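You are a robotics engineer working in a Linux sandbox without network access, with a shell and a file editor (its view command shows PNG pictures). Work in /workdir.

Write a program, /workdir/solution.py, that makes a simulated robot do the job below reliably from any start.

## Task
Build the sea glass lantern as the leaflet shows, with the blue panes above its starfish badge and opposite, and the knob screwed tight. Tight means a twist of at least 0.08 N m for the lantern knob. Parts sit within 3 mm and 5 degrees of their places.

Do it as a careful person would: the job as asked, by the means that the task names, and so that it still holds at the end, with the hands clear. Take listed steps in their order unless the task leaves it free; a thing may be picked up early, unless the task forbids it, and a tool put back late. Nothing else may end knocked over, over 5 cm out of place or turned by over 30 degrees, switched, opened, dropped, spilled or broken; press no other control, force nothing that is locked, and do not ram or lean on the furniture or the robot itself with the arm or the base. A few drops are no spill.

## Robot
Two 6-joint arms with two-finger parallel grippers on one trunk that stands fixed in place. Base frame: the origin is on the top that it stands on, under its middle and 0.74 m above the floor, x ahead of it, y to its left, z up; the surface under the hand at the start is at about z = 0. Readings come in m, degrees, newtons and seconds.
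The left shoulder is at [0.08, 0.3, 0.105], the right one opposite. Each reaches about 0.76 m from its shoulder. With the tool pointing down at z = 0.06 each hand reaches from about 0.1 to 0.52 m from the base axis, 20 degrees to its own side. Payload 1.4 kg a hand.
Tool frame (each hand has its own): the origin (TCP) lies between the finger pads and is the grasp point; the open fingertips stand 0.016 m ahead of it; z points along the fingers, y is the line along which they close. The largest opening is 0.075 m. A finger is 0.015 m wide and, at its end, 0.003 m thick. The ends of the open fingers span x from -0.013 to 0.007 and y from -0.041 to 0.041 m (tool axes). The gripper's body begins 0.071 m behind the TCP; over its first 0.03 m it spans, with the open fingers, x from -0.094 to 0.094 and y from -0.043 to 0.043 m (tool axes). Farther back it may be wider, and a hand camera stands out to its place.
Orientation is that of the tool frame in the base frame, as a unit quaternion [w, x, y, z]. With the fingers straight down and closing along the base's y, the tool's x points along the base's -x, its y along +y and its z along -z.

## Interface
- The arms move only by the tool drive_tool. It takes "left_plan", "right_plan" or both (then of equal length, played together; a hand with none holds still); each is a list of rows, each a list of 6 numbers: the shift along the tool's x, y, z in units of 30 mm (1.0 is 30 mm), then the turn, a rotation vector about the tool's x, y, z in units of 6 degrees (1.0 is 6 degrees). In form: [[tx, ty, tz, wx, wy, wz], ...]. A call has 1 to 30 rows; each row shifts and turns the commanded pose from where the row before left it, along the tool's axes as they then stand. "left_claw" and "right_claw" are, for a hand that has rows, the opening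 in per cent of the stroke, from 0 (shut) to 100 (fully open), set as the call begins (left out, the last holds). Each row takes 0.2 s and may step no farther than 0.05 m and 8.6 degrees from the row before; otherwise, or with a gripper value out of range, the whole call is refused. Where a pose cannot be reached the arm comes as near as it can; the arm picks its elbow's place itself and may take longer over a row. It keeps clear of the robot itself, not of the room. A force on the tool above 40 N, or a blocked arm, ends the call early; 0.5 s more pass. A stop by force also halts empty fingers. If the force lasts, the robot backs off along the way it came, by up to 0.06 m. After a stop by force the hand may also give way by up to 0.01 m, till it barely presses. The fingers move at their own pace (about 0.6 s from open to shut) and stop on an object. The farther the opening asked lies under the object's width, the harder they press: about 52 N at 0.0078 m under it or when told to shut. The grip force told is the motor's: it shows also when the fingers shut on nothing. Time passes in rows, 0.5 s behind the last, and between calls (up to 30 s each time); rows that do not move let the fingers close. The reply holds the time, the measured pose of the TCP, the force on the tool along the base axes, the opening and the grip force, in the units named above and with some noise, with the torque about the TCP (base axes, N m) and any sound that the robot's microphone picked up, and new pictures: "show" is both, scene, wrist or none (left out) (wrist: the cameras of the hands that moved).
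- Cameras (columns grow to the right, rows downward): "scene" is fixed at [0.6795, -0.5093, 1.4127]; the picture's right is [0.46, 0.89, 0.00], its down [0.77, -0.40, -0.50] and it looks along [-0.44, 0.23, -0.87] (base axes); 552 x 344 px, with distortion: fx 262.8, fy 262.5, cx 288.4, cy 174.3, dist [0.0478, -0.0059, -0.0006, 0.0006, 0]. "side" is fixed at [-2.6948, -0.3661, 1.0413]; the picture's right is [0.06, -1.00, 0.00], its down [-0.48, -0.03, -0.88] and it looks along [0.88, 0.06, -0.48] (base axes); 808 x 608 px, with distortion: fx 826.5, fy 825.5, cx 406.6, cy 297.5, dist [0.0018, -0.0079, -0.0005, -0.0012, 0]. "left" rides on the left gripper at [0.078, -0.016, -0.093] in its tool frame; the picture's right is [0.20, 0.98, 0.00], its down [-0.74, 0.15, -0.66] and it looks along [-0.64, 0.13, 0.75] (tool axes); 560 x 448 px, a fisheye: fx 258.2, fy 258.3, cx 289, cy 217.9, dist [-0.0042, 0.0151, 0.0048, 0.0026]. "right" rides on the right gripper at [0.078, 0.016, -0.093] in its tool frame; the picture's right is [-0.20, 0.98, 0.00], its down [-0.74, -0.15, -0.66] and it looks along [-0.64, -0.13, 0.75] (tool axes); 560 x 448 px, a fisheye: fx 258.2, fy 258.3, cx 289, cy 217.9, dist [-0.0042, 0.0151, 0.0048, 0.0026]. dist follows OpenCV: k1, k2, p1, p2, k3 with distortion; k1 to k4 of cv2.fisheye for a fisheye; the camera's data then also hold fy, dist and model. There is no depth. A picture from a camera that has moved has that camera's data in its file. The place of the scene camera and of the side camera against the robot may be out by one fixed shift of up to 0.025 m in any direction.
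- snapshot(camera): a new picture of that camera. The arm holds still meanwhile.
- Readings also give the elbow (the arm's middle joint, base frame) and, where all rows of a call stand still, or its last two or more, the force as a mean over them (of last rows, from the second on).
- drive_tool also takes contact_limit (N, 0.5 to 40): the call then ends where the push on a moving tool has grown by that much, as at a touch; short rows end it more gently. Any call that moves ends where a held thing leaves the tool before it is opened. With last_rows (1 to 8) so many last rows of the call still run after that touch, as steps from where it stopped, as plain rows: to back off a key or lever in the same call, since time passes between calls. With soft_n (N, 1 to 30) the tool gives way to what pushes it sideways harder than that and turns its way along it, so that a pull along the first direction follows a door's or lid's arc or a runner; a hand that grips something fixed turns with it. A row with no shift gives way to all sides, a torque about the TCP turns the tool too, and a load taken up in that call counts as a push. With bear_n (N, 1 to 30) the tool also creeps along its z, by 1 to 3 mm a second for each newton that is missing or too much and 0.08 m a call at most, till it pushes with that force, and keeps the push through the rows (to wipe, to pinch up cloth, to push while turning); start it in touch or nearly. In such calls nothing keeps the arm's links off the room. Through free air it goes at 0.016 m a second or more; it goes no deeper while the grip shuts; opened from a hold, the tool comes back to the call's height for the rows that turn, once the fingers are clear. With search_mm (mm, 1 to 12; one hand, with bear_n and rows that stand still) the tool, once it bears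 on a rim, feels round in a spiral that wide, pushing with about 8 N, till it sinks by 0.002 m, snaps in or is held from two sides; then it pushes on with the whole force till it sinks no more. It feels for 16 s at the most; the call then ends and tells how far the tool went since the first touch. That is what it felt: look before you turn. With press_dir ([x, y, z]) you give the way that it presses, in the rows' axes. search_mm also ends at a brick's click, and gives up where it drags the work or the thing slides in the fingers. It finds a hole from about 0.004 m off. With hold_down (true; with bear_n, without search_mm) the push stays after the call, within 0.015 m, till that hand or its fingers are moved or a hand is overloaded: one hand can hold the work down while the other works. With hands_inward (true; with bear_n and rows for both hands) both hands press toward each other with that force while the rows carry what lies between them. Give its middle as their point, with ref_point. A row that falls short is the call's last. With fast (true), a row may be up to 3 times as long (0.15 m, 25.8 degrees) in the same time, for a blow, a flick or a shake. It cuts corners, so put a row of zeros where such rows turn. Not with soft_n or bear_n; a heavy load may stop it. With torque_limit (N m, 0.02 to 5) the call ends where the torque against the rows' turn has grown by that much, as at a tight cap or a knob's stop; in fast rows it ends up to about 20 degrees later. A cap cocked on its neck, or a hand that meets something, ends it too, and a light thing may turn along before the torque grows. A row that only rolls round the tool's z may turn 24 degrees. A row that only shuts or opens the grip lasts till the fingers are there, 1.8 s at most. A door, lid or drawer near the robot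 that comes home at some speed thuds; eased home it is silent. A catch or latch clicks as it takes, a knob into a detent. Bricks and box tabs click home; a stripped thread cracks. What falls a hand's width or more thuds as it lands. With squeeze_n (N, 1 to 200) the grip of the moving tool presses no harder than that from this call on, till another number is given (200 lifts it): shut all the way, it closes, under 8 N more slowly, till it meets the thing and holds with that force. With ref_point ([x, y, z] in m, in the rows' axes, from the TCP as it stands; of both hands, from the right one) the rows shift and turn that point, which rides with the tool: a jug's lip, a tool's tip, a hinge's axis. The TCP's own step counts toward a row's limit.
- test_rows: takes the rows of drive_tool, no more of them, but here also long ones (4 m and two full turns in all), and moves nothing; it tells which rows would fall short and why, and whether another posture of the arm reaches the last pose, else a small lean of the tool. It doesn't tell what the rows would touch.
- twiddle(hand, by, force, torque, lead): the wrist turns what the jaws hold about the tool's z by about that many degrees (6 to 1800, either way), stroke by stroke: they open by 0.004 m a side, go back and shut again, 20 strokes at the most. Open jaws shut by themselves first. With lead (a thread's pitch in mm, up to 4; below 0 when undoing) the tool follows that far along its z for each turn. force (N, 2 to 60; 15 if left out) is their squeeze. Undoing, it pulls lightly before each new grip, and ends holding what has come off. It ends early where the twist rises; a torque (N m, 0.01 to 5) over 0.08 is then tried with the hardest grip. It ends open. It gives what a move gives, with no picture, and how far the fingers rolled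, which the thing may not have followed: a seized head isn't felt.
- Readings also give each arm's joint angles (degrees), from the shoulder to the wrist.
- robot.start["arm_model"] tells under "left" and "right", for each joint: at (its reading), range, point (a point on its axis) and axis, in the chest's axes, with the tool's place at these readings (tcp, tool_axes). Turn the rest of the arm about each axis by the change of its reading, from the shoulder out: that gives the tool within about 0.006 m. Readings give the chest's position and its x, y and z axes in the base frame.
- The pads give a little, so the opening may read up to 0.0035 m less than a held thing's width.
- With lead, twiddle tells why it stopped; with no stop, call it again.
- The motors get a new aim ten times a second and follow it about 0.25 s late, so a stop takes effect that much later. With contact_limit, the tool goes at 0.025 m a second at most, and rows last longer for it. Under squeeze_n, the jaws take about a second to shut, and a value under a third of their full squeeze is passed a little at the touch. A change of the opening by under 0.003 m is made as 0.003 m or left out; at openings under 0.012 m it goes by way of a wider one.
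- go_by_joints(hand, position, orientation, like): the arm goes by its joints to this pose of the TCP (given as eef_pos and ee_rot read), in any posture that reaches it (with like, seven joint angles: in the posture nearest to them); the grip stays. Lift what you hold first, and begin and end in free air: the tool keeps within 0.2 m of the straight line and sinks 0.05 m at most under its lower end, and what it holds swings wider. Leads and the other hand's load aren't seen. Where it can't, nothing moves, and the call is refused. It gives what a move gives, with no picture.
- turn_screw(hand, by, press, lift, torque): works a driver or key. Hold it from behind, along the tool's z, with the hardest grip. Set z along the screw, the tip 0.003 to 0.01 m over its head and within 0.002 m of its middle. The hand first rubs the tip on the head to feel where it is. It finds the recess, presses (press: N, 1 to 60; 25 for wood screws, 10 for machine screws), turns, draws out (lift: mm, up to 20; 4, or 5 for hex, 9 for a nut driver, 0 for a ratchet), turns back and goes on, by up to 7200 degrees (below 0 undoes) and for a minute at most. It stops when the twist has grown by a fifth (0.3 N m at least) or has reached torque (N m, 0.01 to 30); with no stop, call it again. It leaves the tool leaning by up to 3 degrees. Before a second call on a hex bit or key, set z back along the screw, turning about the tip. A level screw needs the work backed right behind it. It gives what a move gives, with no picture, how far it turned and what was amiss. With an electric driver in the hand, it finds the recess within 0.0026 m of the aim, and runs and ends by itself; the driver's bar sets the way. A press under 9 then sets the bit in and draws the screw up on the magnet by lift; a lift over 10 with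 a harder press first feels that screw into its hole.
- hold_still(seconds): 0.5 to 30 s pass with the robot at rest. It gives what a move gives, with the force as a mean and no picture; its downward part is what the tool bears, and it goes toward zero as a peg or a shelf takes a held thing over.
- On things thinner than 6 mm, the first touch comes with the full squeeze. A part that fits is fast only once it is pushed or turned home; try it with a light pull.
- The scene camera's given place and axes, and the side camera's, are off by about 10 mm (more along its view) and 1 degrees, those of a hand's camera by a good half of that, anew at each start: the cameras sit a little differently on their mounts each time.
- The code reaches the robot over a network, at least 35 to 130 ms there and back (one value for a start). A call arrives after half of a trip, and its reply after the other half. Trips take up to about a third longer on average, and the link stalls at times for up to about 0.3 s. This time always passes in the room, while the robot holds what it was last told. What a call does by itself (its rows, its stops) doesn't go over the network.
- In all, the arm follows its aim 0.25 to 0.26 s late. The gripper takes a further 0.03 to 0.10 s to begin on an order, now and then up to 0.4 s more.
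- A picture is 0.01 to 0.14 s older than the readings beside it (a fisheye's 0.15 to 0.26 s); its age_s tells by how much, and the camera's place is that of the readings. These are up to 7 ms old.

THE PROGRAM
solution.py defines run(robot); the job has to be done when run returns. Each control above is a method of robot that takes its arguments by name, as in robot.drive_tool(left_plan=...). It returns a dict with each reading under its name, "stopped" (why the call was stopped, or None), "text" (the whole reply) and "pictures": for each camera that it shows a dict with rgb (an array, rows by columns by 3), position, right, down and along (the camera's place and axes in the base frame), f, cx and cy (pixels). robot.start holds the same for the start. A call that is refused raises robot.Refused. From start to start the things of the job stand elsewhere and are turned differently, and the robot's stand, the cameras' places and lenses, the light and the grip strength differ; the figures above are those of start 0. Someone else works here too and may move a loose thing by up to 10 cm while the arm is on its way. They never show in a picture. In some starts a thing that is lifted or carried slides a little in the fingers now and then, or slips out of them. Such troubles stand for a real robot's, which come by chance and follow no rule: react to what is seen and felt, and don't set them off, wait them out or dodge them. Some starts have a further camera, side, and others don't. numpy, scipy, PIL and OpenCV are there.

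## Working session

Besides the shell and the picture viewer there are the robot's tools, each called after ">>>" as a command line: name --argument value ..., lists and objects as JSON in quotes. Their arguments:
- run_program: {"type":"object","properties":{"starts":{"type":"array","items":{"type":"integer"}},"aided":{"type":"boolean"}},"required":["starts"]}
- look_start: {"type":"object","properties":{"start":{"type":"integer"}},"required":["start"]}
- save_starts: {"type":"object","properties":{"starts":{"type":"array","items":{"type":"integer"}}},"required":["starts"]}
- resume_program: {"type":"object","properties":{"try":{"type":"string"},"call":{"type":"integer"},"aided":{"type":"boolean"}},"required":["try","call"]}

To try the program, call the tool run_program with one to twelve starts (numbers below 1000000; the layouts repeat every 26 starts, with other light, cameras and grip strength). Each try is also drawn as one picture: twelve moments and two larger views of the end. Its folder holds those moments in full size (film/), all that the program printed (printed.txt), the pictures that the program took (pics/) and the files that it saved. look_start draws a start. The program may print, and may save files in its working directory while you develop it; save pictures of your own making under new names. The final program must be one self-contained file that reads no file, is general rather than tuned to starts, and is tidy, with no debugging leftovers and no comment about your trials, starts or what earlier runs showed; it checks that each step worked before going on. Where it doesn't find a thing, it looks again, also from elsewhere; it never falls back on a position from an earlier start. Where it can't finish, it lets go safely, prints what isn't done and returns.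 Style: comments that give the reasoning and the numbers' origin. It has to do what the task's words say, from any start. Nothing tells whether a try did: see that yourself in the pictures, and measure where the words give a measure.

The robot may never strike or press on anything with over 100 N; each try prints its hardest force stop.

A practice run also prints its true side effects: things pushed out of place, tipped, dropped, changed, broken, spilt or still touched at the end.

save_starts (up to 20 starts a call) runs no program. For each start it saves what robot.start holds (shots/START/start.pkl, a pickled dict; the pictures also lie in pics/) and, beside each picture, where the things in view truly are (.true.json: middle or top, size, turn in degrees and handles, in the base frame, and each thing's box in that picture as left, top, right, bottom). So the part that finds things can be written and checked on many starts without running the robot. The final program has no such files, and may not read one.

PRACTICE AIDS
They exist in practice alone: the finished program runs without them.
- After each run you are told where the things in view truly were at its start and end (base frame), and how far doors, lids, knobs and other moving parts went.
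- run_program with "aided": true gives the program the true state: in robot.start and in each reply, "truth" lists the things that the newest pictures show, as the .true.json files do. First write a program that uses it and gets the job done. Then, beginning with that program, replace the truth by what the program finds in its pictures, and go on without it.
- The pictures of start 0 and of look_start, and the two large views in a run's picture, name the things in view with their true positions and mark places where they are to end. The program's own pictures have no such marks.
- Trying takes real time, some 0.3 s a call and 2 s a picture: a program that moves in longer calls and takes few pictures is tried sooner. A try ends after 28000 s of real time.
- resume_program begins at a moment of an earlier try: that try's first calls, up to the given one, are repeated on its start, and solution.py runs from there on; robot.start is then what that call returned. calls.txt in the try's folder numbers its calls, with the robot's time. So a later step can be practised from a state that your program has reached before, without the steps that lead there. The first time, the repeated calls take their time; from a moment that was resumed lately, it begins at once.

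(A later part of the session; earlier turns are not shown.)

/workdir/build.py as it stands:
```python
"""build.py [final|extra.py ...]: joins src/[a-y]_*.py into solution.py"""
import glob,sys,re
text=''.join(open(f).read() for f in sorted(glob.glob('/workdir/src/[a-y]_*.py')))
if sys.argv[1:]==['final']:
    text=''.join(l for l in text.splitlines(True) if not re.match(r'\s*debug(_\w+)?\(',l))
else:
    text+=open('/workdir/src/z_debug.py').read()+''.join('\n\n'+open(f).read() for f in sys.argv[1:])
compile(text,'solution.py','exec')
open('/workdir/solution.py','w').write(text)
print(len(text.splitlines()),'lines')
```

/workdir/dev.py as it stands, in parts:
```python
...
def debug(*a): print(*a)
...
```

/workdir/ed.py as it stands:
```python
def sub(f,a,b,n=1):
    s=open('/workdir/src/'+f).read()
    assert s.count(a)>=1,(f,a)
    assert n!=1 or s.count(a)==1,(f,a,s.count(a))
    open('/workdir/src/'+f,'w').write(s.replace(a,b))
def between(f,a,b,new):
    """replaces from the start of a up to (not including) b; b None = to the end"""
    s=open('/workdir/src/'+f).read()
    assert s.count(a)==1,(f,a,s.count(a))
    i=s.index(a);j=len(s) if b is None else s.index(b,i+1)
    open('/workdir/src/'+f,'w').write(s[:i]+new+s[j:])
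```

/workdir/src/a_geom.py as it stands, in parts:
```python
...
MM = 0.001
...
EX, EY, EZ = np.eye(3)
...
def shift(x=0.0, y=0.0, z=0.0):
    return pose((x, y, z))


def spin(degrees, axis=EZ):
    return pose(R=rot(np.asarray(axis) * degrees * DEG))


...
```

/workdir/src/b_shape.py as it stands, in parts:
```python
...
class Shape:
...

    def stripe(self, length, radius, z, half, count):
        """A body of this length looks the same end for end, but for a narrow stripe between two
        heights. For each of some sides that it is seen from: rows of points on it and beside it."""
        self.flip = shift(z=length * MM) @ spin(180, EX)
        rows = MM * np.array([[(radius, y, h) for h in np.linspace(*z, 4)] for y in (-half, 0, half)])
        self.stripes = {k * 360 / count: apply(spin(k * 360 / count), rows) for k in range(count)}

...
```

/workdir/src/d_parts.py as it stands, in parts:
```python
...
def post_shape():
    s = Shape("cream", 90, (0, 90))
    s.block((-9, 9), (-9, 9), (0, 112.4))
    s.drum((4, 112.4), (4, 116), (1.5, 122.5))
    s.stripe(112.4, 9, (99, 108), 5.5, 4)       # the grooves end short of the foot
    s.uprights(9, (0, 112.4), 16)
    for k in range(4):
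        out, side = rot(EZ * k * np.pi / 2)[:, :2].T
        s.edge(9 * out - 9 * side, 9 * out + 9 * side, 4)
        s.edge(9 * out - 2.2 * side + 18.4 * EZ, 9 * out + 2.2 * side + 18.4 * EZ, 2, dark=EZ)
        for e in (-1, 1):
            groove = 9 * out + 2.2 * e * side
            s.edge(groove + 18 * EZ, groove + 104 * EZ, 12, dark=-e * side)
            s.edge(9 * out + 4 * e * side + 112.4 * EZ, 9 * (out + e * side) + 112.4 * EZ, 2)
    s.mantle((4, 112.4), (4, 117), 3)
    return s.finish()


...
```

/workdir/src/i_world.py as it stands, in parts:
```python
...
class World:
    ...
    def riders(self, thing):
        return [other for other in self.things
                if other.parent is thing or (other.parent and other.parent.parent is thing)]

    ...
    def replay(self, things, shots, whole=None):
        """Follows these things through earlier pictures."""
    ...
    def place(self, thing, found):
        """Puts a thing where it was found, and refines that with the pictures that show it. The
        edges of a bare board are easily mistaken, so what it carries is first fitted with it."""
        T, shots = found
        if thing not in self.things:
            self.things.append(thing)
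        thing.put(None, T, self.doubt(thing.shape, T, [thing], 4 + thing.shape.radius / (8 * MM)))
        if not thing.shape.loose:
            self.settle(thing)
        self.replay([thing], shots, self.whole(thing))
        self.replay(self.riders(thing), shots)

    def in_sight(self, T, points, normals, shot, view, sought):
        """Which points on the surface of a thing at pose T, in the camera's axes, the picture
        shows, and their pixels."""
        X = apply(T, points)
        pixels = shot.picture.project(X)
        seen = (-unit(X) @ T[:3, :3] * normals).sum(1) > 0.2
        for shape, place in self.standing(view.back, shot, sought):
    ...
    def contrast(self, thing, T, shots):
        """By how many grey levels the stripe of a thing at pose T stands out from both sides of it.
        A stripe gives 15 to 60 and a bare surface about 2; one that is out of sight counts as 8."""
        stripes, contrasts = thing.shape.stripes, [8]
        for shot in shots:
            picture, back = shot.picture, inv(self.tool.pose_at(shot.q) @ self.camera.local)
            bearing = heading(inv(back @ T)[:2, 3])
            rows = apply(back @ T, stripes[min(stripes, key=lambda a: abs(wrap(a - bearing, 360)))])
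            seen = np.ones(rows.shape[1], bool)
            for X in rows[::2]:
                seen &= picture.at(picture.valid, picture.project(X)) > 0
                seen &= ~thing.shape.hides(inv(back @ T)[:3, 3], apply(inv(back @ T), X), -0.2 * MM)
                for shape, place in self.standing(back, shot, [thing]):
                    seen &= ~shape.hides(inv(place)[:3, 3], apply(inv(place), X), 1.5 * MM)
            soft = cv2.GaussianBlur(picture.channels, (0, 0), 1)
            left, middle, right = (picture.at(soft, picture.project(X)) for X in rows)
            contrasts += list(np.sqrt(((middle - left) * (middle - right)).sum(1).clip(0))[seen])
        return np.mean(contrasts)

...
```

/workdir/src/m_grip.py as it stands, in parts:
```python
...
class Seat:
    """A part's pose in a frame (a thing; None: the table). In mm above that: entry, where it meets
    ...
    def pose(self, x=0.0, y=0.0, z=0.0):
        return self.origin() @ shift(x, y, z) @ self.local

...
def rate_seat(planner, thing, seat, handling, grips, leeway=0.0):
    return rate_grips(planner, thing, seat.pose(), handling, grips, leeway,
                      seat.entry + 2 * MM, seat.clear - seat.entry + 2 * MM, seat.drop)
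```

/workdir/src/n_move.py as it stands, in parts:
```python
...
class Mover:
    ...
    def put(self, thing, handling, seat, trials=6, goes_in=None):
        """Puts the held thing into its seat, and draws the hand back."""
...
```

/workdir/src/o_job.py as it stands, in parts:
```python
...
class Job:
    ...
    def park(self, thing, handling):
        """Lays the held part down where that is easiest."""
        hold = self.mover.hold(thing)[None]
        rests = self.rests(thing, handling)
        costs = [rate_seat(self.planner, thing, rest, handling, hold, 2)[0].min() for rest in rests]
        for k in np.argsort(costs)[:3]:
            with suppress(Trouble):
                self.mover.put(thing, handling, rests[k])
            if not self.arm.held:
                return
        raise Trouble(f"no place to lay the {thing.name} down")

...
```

View /tmp/post.jpg

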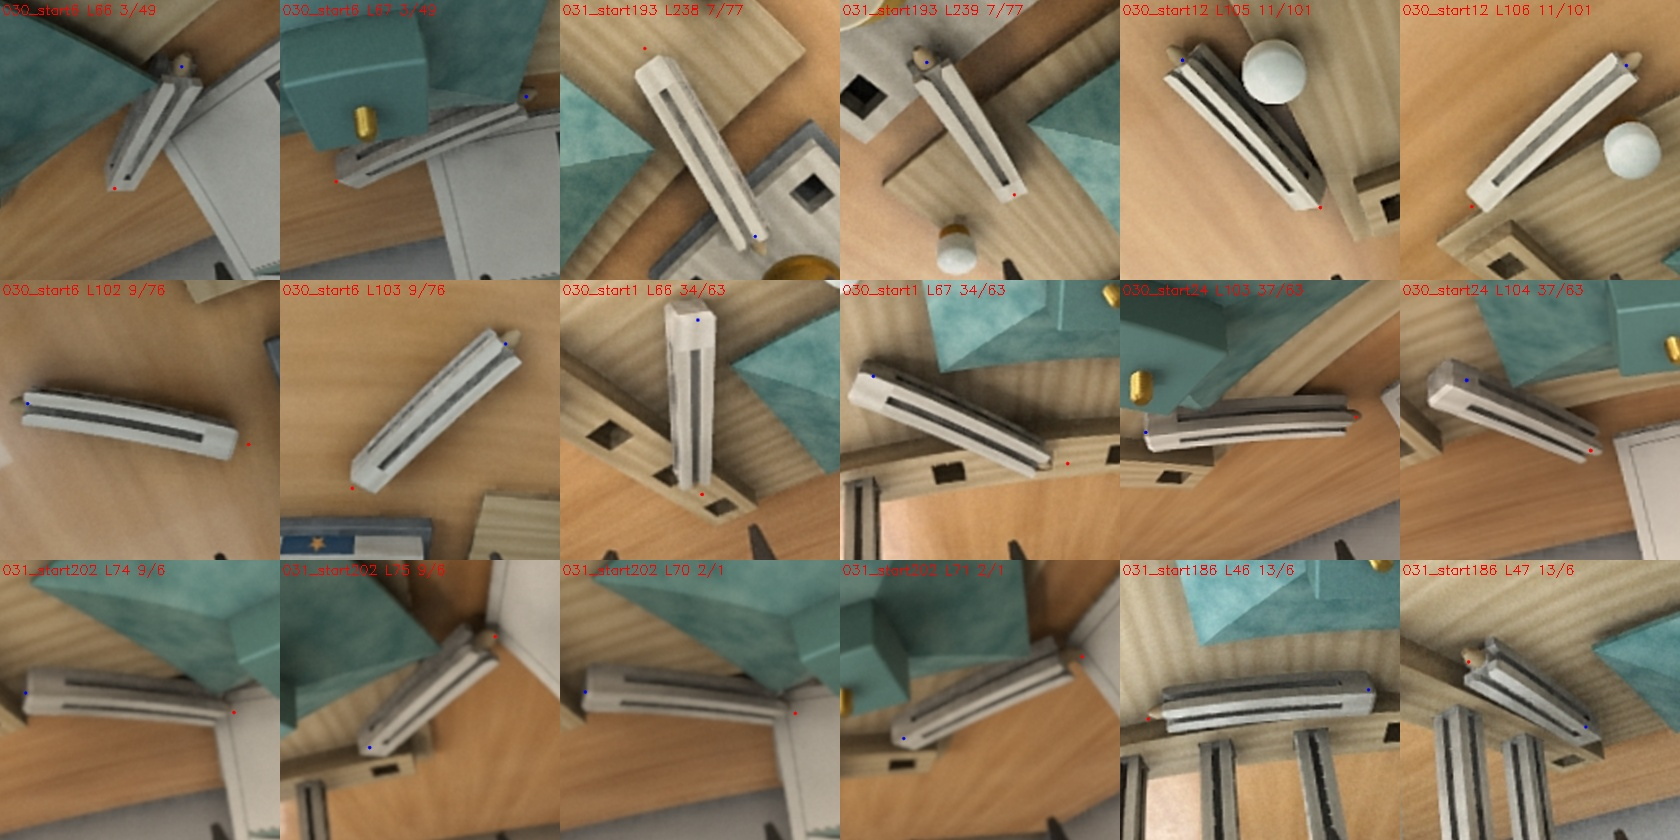

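```bash
cd /workdir && grep -n "channels" src/*.py | head; python - <<'E'
from ed import *
sub('b_shape.py','def stripe(self, length, radius, z, half, count):','def stripe(self, length, radius, z, half, count, dark=False):')
sub('b_shape.py','''        self.flip = shift(z=length * MM) @ spin(180, EX)
''','''        self.flip, self.dark_stripe = shift(z=length * MM) @ spin(180, EX), dark
''')
sub('d_parts.py','s.stripe(112.4, 9, (99, 108), 5.5, 4)       #','s.stripe(112.4, 9, (99, 108), 5.5, 4, dark=True)    #')
sub('i_world.py','''            contrasts += list(np.sqrt(((middle - left) * (middle - right)).sum(1).clip(0))[seen])
''','''            contrast = np.sqrt(((middle - left) * (middle - right)).sum(1).clip(0))
            contrast[(middle[:, 0] > left[:, 0]) & thing.shape.dark_stripe] = 0
            contrasts += list(contrast[seen])
''')
E
python build.py && python t57.py
```

```text
src/c_view.py:30:        self.channels = self.rgb @ mix.T
src/c_view.py:78:            total = total + cv2.remap(self.channels, spots.astype(np.float32), None,
src/h_search.py:23:        self.soft = cv2.GaussianBlur(picture.channels, (0, 0), 1.2)
src/i_world.py:295:            soft = cv2.GaussianBlur(picture.channels, (0, 0), 1)
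2724 lines
candle 32 2/42 3/57 2/35 4/43 5/26 23/35 44/21 48/12 26/6 42/7 40/6 50/7 23/3 33/4 33/3 29/3 35/3 34/3 27/2 49/4 41/3 54/4 51/3 42/3 37/2 53/3 44/2 45/2 50/2 43/1 46/1 48/1
post 73 1/101 1/76 2/49 6/77 1/6 1/1 2/1 9/4 29/10 38/11 4/1 48/11 68/14 64/12 81/14 76/13 81/13 82/13 73/11 75/11 95/12 77/10 73/9 72/9 77/9 64/7 103/10 100/10 73/7 19/2 73/7 66/5 99/6 35/2 31/2 78/4 37/2 21/1 46/2 85/3 70/2 111/3 36/1 41/1 78/2 79/2 48/1 61/1 54/1 54/1 60/1 62/1 70/1 65/1 66/1 67/1 70/1 70/1 71/1 75/1 74/1 74/1 85/1 76/1 79/1 80/1 81/1 82/1 85/1 90/1 90/1 94/1 105/1
```

```bash
cd /workdir && cat src/e_belief.py; sed -n 1,60p src/z_debug.py
```

```text
# ----------------------------------------------------------------------------------------------
# What is believed: one Kalman filter over the arm's faults and the poses of all things.
# ----------------------------------------------------------------------------------------------

def spread(shift_mm, turn_deg):
    """The covariance of a twist, from standard deviations (one, or one for each axis)."""
    sigma = np.r_[np.full(3, MM) * shift_mm, np.full(3, DEG) * turn_deg]
    return np.diag(sigma ** 2)


class Belief:
    def __init__(self):
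        self.cov = np.zeros((0, 0))
        self.members = []

    def add(self, member, cov):
        self.members.append(member)
        self.cov = block_diag(self.cov, cov)
        return slice(len(self.cov) - len(cov), len(self.cov))

    def relation(self, frame, thing):
        """The thing's pose in a frame (None: the table's), and how the state bears on it."""
        if frame is None:
            return thing.pose(), thing.gain()
        T = inv(frame.pose()) @ thing.pose()
        return T, thing.gain() - adjoint(inv(T)) @ frame.gain()

    def learn(self, gain, info, pull):
        """Takes in a measurement of gain @ state, given in information form."""
        PH = self.cov @ gain.T
        K = PH @ np.linalg.inv(np.eye(len(info)) + info @ gain @ PH)
        step = K @ pull
        self.cov -= K @ info @ PH.T
        self.cov = (self.cov + self.cov.T) / 2
        for member in self.members:
            member.nudge(step[member.slot])


class Thing:
    """A pose that rides on a parent (None: the table), with a shape."""

    def __init__(self, belief, name, shape, parent=None, local=np.eye(4), cov=np.zeros((6, 6))):
        self.belief, self.name, self.shape = belief, name, shape
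        self.parent, self.local = parent, local
        self.slot = belief.add(self, cov)

    def nudge(self, step):
        self.local = self.local @ from_twist(step)

    def pose(self):
        return self.local if self.parent is None else self.parent.pose() @ self.local

    def gain(self):
        if self.parent is None:
            H = np.zeros((6, len(self.belief.cov)))
        else:
            H = adjoint(inv(self.local)) @ self.parent.gain()
        H[:, self.slot] += np.eye(6)
        return H

    def put(self, parent, local, cov):
        """Forgets where the thing was."""
        self.parent, self.local = parent, local
        self.belief.cov[self.slot, :] = self.belief.cov[:, self.slot] = 0
        self.loosen(cov)

    def loosen(self, cov):
        self.belief.cov[self.slot, self.slot] += cov

    def turn(self, T):
        """Takes other axes for a thing that looks the same in them."""
        self.local, A, P = self.local @ T, adjoint(inv(T)), self.belief.cov
        P[self.slot, :] = A @ P[self.slot, :]
        P[:, self.slot] = P[:, self.slot] @ A.T

    def hand_over(self, parent):
        """Lets the thing ride on another parent from now on."""
        self.local, H = self.belief.relation(parent, self)
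        self.parent = parent
        P = self.belief.cov
        P[self.slot, :] = H @ P
        P[:, self.slot] = P @ H.T

    def confine(self, frame, local, cov):
        """Learns that the thing lies at `local` in a frame, within cov."""
        T, H = self.belief.relation(frame, self)
        info = np.linalg.inv(cov)
        self.belief.learn(H, info, info @ to_twist(inv(T) @ local))


import time as _time
np.set_printoptions(precision=2, suppress=True, linewidth=200)
_log = open("log.txt", "a")
_count = [0, 0]


def debug(*a):
    print(*a, file=_log, flush=True)


def debug_call(arm, rows, options):
    r = arm.reply
    _count[0] += 1
    print(_count[0], r["time"], *arm.tool.q.round(3), *arm.aim.round(3), *r.get("right_mean force", r["right_ft_force"]), *r["right_torque"], file=open("state.txt", "a"))
    text = [l for l in r["text"].split("\n") if l and not l.startswith(("left_", "right_", "chest", "time", "right joints", "left joints", "stops so"))]
    debug("  #%d t%.0f rows %d" % (_count[0], r["time"], len(rows)), " ".join("%s=%s" % (k[:7], v if not isinstance(v, float) else round(v, 1)) for k, v in options.items() if k not in ("show", "press_dir")),
          "F", np.array(r.get("right_mean force", r["right_ft_force"])).round(0), "w %.1f/%.0f" % (r["right_grip_width"] * 1e3, r["right_gripper_force"]), "dq", (arm.tool.q - arm.aim).round(1), " | ".join(dict.fromkeys(text))[:130])


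def debug_look(arm, shot):
    _count[1] += 1
    im = cv2.resize(shot.picture.rgb[..., ::-1].astype("u1"), None, fx=2, fy=2, interpolation=cv2.INTER_CUBIC)
    line = ""
    for t in arm.world.things:
        f = t.fit
        if f.seen > 8:
            line += " %s %.2f" % (t.name.split()[-1][:5], f.match) + ("(%.1f)" % (np.linalg.norm(f.step[:3]) * 1e3) if np.linalg.norm(f.step[:3]) > 0.001 else "")
        if hasattr(f, "outline"):
            for p, m in zip(f.outline.pixels, f.misses):
                cv2.circle(im, tuple(((p + 0.5) * 32 - 8).astype(int)), 16, (0, 255, 0) if abs(m) < 1 else (0, 0, 255), -1, cv2.LINE_AA, 4)
    cv2.imwrite("L%03d.jpg" % _count[1], im)
    debug("   L%d" % _count[1], line)
    import pickle
    pickle.dump(dict(call=_count[0], q=shot.q, camera=arm.world.camera.pose(), mount=arm.world.camera.local, opening=arm.opening, truth=arm.reply.get("truth"),
                     data={k: (np.asarray(v, "u1") if k == "rgb" else v) for k, v in arm.reply["pictures"]["right"].items()},
                     things=[(t.name, t.pose()) for t in arm.world.things]), open("L%03d.pkl" % _count[1], "wb"))


def debug_trail(arm, move, pace):
    print(_count[0], pace, *move.round(2), *(arm.tool.q - arm.aim).round(3), *arm.tool.q.round(1), *(arm.lead - arm.droop).round(3), file=open("trail.txt", "a"))


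def debug_save(job, name):
    import pickle
    class P(pickle.Pickler):
        def persistent_id(self, o):
            if o is job.arm.robot:
                return "robot"
            if isinstance(o, type) and globals().get(o.__name__) is o and o.__module__ == __name__:
                return o.__name__
        def reducer_override(self, o):
            if not isinstance(o, type) and type(o).__module__ == __name__ and not isinstance(o, Exception):
                return object.__new__, (type(o),), o.__dict__
            return NotImplemented
    P(open("ck_%s.pkl" % name, "wb")).dump((job, _count))
    debug("CHECKPOINT", name, "call", _count[0])
```

```bash
cd /workdir && python - <<'E'
from ed import *
sub('i_world.py','''        self.replay(self.riders(thing), shots)

''','''        self.replay(self.riders(thing), shots)
        T = thing.pose()
        if thing.shape.stripes and abs(T[2, 2]) < 0.7:      # it lies, maybe the other way round
            debug("stripe %.0f flipped %.0f" % (self.contrast(thing, T, shots), self.contrast(thing, T @ thing.shape.flip, shots)))
            if self.contrast(thing, T @ thing.shape.flip, shots) > self.contrast(thing, T, shots) + 10:
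                self.place(thing, (T @ thing.shape.flip, shots))

''')
E
python build.py
for s in 193 200 185; do echo == $s; grep -n "=====\|TROUBLE\|DROP\|LANDED\|RESULT\|refind\|choose\|take out\|GAVE\|in hand" runs/031_start$s/log.txt | cut -c1-190 | grep -B12 -A8 "no place to lay" | head -60; done
```

```text
2729 lines
== 193
1428:TROUBLE the post is not to be seen
1429:RESULT FAILED post True post: the post is not to be seen 
1431:choose post cost 6.0 tilt 46 height 72 x -4 goal 1 [ 0.   -0.    1.    0.38 -0.26  0.01]
1432:===== post
1433:choose post cost 6.0 tilt 46 height 72 x -4 goal 1 [ 0.   -0.    1.    0.38 -0.26  0.01]
1444:in hand [-0.12  0.15 -0.3   0.1  -0.08 -0.02] opening 0.0171
1447:DROP post row 8 of 13 at [0.465, -0.329, 0.059] call 525
1452:TROUBLE the post slipped out of the fingers
1483:refind post moved 29.0 tilt 96 at [0.444, -0.292, 0.025]
1484:choose post cost 52.4 tilt 105 height 55 x -9 goal 7 [ 0.87 -0.5   0.    0.22 -0.34  0.01]
1496:in hand [-2.88  0.23 -0.66  0.27  0.26  0.08] opening 0.0174
1497:TROUBLE the post cannot be put in as it is held
1504:TROUBLE no place to lay the post down
1511:TROUBLE the post cannot be put in as it is held
1518:TROUBLE no place to lay the post down
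1525:TROUBLE the post cannot be put in as it is held
1532:TROUBLE no place to lay the post down
1533:RESULT FAILED post True post: no place to lay the post down 
== 200
833:RESULT ok post True
835:===== post
836:choose post cost 5.5 tilt 38 height 73 x -4 goal 1 [ 0.   -0.    1.    0.33 -0.17  0.01]
848:in hand [ 2.83  0.13  2.24  0.12 -0.3   0.04] opening 0.0173
851:DROP post row 4 of 17 at [0.506, -0.373, 0.099] call 293
856:TROUBLE the post slipped out of the fingers
947:TROUBLE the post is not to be seen
1057:TROUBLE the post is not to be seen
1148:TROUBLE the post is not to be seen
1179:refind post moved 15.7 tilt 115 at [0.468, -0.346, 0.016]
1180:take out post cost 8.5 grip [[0.243, -0.342, 0.908, -0.009], [0.089, 0.94, 0.33, -0.003], [-0.966, 0.0, 0.259, 0.005]]
1191:in hand [-1.35 -0.34 -0.44  1.1  -2.02 20.1 ] opening 0.0173
1192:TROUBLE no place to lay the post down
1199:TROUBLE the post cannot be put in as it is held
1206:TROUBLE no place to lay the post down
1207:RESULT FAILED post True post: no place to lay the post down 
== 185
538:in hand [ 2.84 -0.18 -1.36 -0.13 -2.14  0.01] opening 0.0172
541:DROP post row 4 of 13 at [0.657, -0.304, 0.042] call 186
546:TROUBLE the post slipped out of the fingers
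599:refind post moved 100.4 tilt 88 at [0.619, -0.365, 0.017]
600:TROUBLE the hand finds no way to take the post to its place
633:refind post moved 0.9 tilt 89 at [0.619, -0.365, 0.017]
634:take out post cost 19.5 grip [[-0.243, -0.342, -0.908, 0.014], [-0.089, 0.94, -0.33, 0.005], [0.966, 0.0, -0.259, 0.091]]
645:in hand [-0.77 -0.23  0.87 -0.06  0.35 19.99] opening 0.0175
650:TROUBLE the hand finds no way to take the post to its place
705:refind post moved 74.5 tilt 86 at [0.56, -0.42, 0.02]
706:take out post cost 8.1 grip [[-0.707, 0.0, -0.707, 0.01], [0.0, 1.0, 0.0, 0.0], [0.707, 0.0, -0.707, 0.118]]
717:in hand [-7.5   0.01  1.85 -0.01  3.14 -0.06] opening 0.0172
718:TROUBLE no place to lay the post down
725:TROUBLE no place to lay the post down
832:TROUBLE it does not sit in its place
867:refind post moved 0.1 tilt 0 at [0.468, -0.186, 0.076]
868:choose post cost 5.3 tilt 32 height 73 x -3 goal 1 [ 0.    0.    1.    0.47 -0.19  0.01]
879:in hand [ 0.48  0.82  0.91  0.64 -0.03 -0.12] opening 0.0172
1013:TROUBLE the post does not go in
1014:RESULT FAILED post True post: the post does not go in 
```

```bash
cd /workdir && python - <<'E'
from ed import *
sub('o_job.py','''        """Lays the held part down where that is easiest."""
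        hold = self.mover.hold(thing)[None]
        rests = self.rests(thing, handling)
        costs = [rate_seat(self.planner, thing, rest, handling, hold, 2)[0].min() for rest in rests]
        for k in np.argsort(costs)[:3]:
            with suppress(Trouble):
                self.mover.put(thing, handling, rests[k])
            if not self.arm.held:
                return
''','''        """Lays the held part down where that is easiest. If the fingers stand out beyond it, it
        has to be let go a little above the table."""
        for gap in (0, 4 * MM, 9 * MM):
            hold = self.mover.hold(thing)[None]
            rests = [Seat(None, shift(z=gap) @ rest.local) if gap else rest
                     for rest in self.rests(thing, handling) if not (gap and rest.frame)]
            costs = np.array([rate_seat(self.planner, thing, rest, handling, hold, 2)[0].min()
                              for rest in rests])
            for k in np.argsort(costs)[:min(2, np.isfinite(costs).sum())]:
                with suppress(Trouble):
                    self.mover.put(thing, handling, rests[k])
                if not self.arm.held:
                    return
''')
E
python build.py
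for s in 196 203 202; do echo == $s; grep -n "=====\|TROUBLE\|DROP\|LANDED\|RESULT\|refind\|choose\|take out\|GAVE\|in hand" runs/031_start$s/log.txt | cut -c1-190 | tail -32; done
```

```text
2733 lines
== 196
922:DROP top frame row 5 of 28 at [0.306, -0.033, 0.1] call 311
927:TROUBLE the top frame slipped out of the fingers
956:refind top frame moved 25.8 tilt 1 at [0.307, -0.036, 0.013]
957:choose top frame cost 4.5 tilt -15 height 20 x 2 goal 1 [ 0.    0.    1.    0.4  -0.17  0.13]
968:in hand [-0.25  0.17 -0.15  0.12  0.02 -0.18] opening 0.0229
990:RESULT ok top frame True
992:===== roof
993:choose roof cost 2.6 tilt 35 height 53 x -3 goal 1 [ 0.    0.    1.    0.4  -0.17  0.13]
1004:in hand [-2.06  0.58 -1.17  0.56  0.67 -0.05] opening 0.0357
1028:RESULT ok roof False
1030:===== knob
1051:refind knob moved 4.2 tilt 9 at [0.459, -0.368, 0.028]
1052:choose knob cost 0.2 tilt 35 height 26 x -3 goal 1 [ 0.   -0.    1.    0.4  -0.18  0.19]
1063:in hand [ 0.33 -0.02  1.03 -0.27  0.38 -0.7 ] opening 0.0268
1068:TROUBLE the knob slipped out of the fingers
1085:refind base moved 0.1 tilt 0 at [0.397, -0.175, 0.095]
1129:refind knob moved 65.4 tilt 77 at [0.429, -0.273, 0.015]
1130:TROUBLE the hand finds no way to take the knob to its place
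1147:refind base moved 0.2 tilt 0 at [0.397, -0.175, 0.095]
1170:refind knob moved 1.3 tilt 85 at [0.427, -0.272, 0.016]
1171:TROUBLE the hand finds no way to take the knob to its place
1201:refind knob moved 1.5 tilt 83 at [0.427, -0.274, 0.015]
1202:TROUBLE the hand finds no way to take the knob to its place
1234:refind knob moved 0.7 tilt 87 at [0.428, -0.273, 0.016]
1235:TROUBLE the hand finds no way to take the knob to its place
1252:refind base moved 0.0 tilt 0 at [0.397, -0.175, 0.095]
1276:refind knob moved 1.9 tilt 91 at [0.428, -0.272, 0.015]
1277:TROUBLE the hand finds no way to take the knob to its place
1294:refind base moved 0.7 tilt 0 at [0.397, -0.175, 0.095]
1318:refind knob moved 0.8 tilt 79 at [0.429, -0.274, 0.015]
1319:TROUBLE the hand finds no way to take the knob to its place
1320:RESULT FAILED knob True knob: the hand finds no way to take the knob to its place 
== 203
904:TROUBLE the top frame slipped out of the fingers
934:refind top frame moved 23.7 tilt 2 at [0.346, -0.004, 0.014]
935:choose top frame cost 6.2 tilt 20 height 19 x -2 goal 1 [ 0.   -0.    1.    0.41 -0.18  0.13]
946:in hand [-0.09  0.02 -0.85 -0.07 -0.07  0.1 ] opening 0.0228
968:RESULT ok top frame True
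970:===== roof
971:choose roof cost 2.6 tilt 35 height 53 x -3 goal 1 [ 0.   -0.    1.    0.41 -0.18  0.13]
975:TROUBLE the roof is not where it was
1031:refind roof moved 29.8 tilt 1 at [0.562, -0.266, 0.037]
1032:choose roof cost 4.0 tilt 40 height 53 x -4 goal 1 [ 0.   -0.    1.    0.41 -0.18  0.13]
1044:in hand [-1.37 -0.08  0.33 -0.11  0.51 -0.  ] opening 0.0356
1070:RESULT ok roof False
1072:===== knob
1095:refind knob moved 0.9 tilt 1 at [0.477, -0.345, 0.024]
1096:choose knob cost 0.1 tilt 35 height 26 x -3 goal 1 [ 0.   -0.    1.    0.41 -0.18  0.19]
1107:in hand [-1.96  0.07 -0.23  0.19 -0.03  0.11] opening 0.0268
1110:DROP knob row 9 of 13 at [0.436, -0.191, 0.237] call 379
1115:TROUBLE the knob slipped out of the fingers
1272:refind knob moved 48.3 tilt 81 at [0.446, -0.204, 0.047]
1273:TROUBLE the hand finds no way to take the knob to its place
1330:refind knob moved 97.6 tilt 90 at [0.505, -0.143, 0.015]
1331:TROUBLE the hand finds no way to take the knob to its place
1396:TROUBLE the knob is not to be seen
1480:refind knob moved 150.0 tilt 7 at [0.421, -0.169, 0.194]
1481:choose knob cost 8.3 tilt 45 height 25 x -4 goal 1 [ 0.   -0.    1.    0.41 -0.18  0.19]
1490:TROUBLE the fingers did not close on the knob
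1621:refind knob moved 143.6 tilt 71 at [0.438, -0.211, 0.044]
1622:TROUBLE the hand finds no way to take the knob to its place
1707:refind knob moved 100.6 tilt 72 at [0.353, -0.154, 0.052]
1708:take out knob cost 8.0 grip [[-0.707, 0.0, 0.707, -0.012], [0.0, 1.0, 0.0, 0.0], [-0.707, 0.0, -0.707, 0.031]]
1717:TROUBLE the fingers did not close on the knob
1718:RESULT FAILED knob True knob: the fingers did not close on the knob 
== 202
1366:DROP post row 10 of 18 at [0.345, -0.306, 0.124] call 481
1371:TROUBLE the post slipped out of the fingers
1426:refind post moved 111.9 tilt 91 at [0.438, -0.286, 0.01]
1427:TROUBLE the hand finds no way to take the post to its place
1460:refind post moved 0.1 tilt 89 at [0.438, -0.287, 0.01]
1461:take out post cost 7.1 grip [[0.0, 0.0, 1.0, -0.01], [0.0, 1.0, 0.0, 0.0], [-1.0, 0.0, 0.0, 0.083]]
1473:in hand [ 1.93  0.17  0.31  0.06 -0.69 -0.1 ] opening 0.0173
1491:TROUBLE the hand finds no way to take the post to its place
1524:refind post moved 0.4 tilt 90 at [0.26, -0.325, 0.01]
1525:choose post cost 37.8 tilt 60 height 63 x -10 goal 2 [-0.    0.    1.    0.6  -0.48  0.01]
1537:in hand [ 0.58 -0.28  0.58 -0.24 -0.66 -0.15] opening 0.0173
1587:refind post moved 2.5 tilt 1 at [0.597, -0.483, 0.07]
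1588:choose post cost 6.2 tilt 44 height 72 x -4 goal 1 [ 0.   -0.    1.    0.33 -0.18  0.01]
1600:in hand [-0.99  0.11  0.8   0.06 -0.5  -0.07] opening 0.0173
1634:RESULT ok post True
1636:===== top frame
1637:choose top frame cost 3.9 tilt -15 height 20 x 2 goal 1 [ 0.    0.    1.    0.4  -0.19  0.13]
1649:in hand [-0.31 -0.07 -0.26 -0.17  0.02 -0.07] opening 0.023
1652:DROP top frame row 9 of 32 at [0.36, -0.02, 0.127] call 585
1657:TROUBLE the top frame slipped out of the fingers
1674:refind base moved 1.6 tilt 1 at [0.4, -0.186, 0.068]
1697:refind top frame moved 12.0 tilt 1 at [0.369, -0.014, 0.012]
1698:choose top frame cost 4.8 tilt 10 height 18 x -1 goal 1 [ 0.    0.    1.    0.4  -0.19  0.13]
1710:in hand [0.45 0.09 0.67 0.11 0.28 0.08] opening 0.023
1745:TROUBLE it does not sit in its place
1835:TROUBLE the base is not to be seen
1924:TROUBLE the base is not to be seen
1986:TROUBLE the base is not to be seen
2075:TROUBLE the base is not to be seen
2091:refind base moved 0.3 tilt 2 at [0.399, -0.187, 0.069]
2173:TROUBLE the top frame is not to be seen
2174:RESULT FAILED top frame True top frame: the top frame is not to be seen 
```

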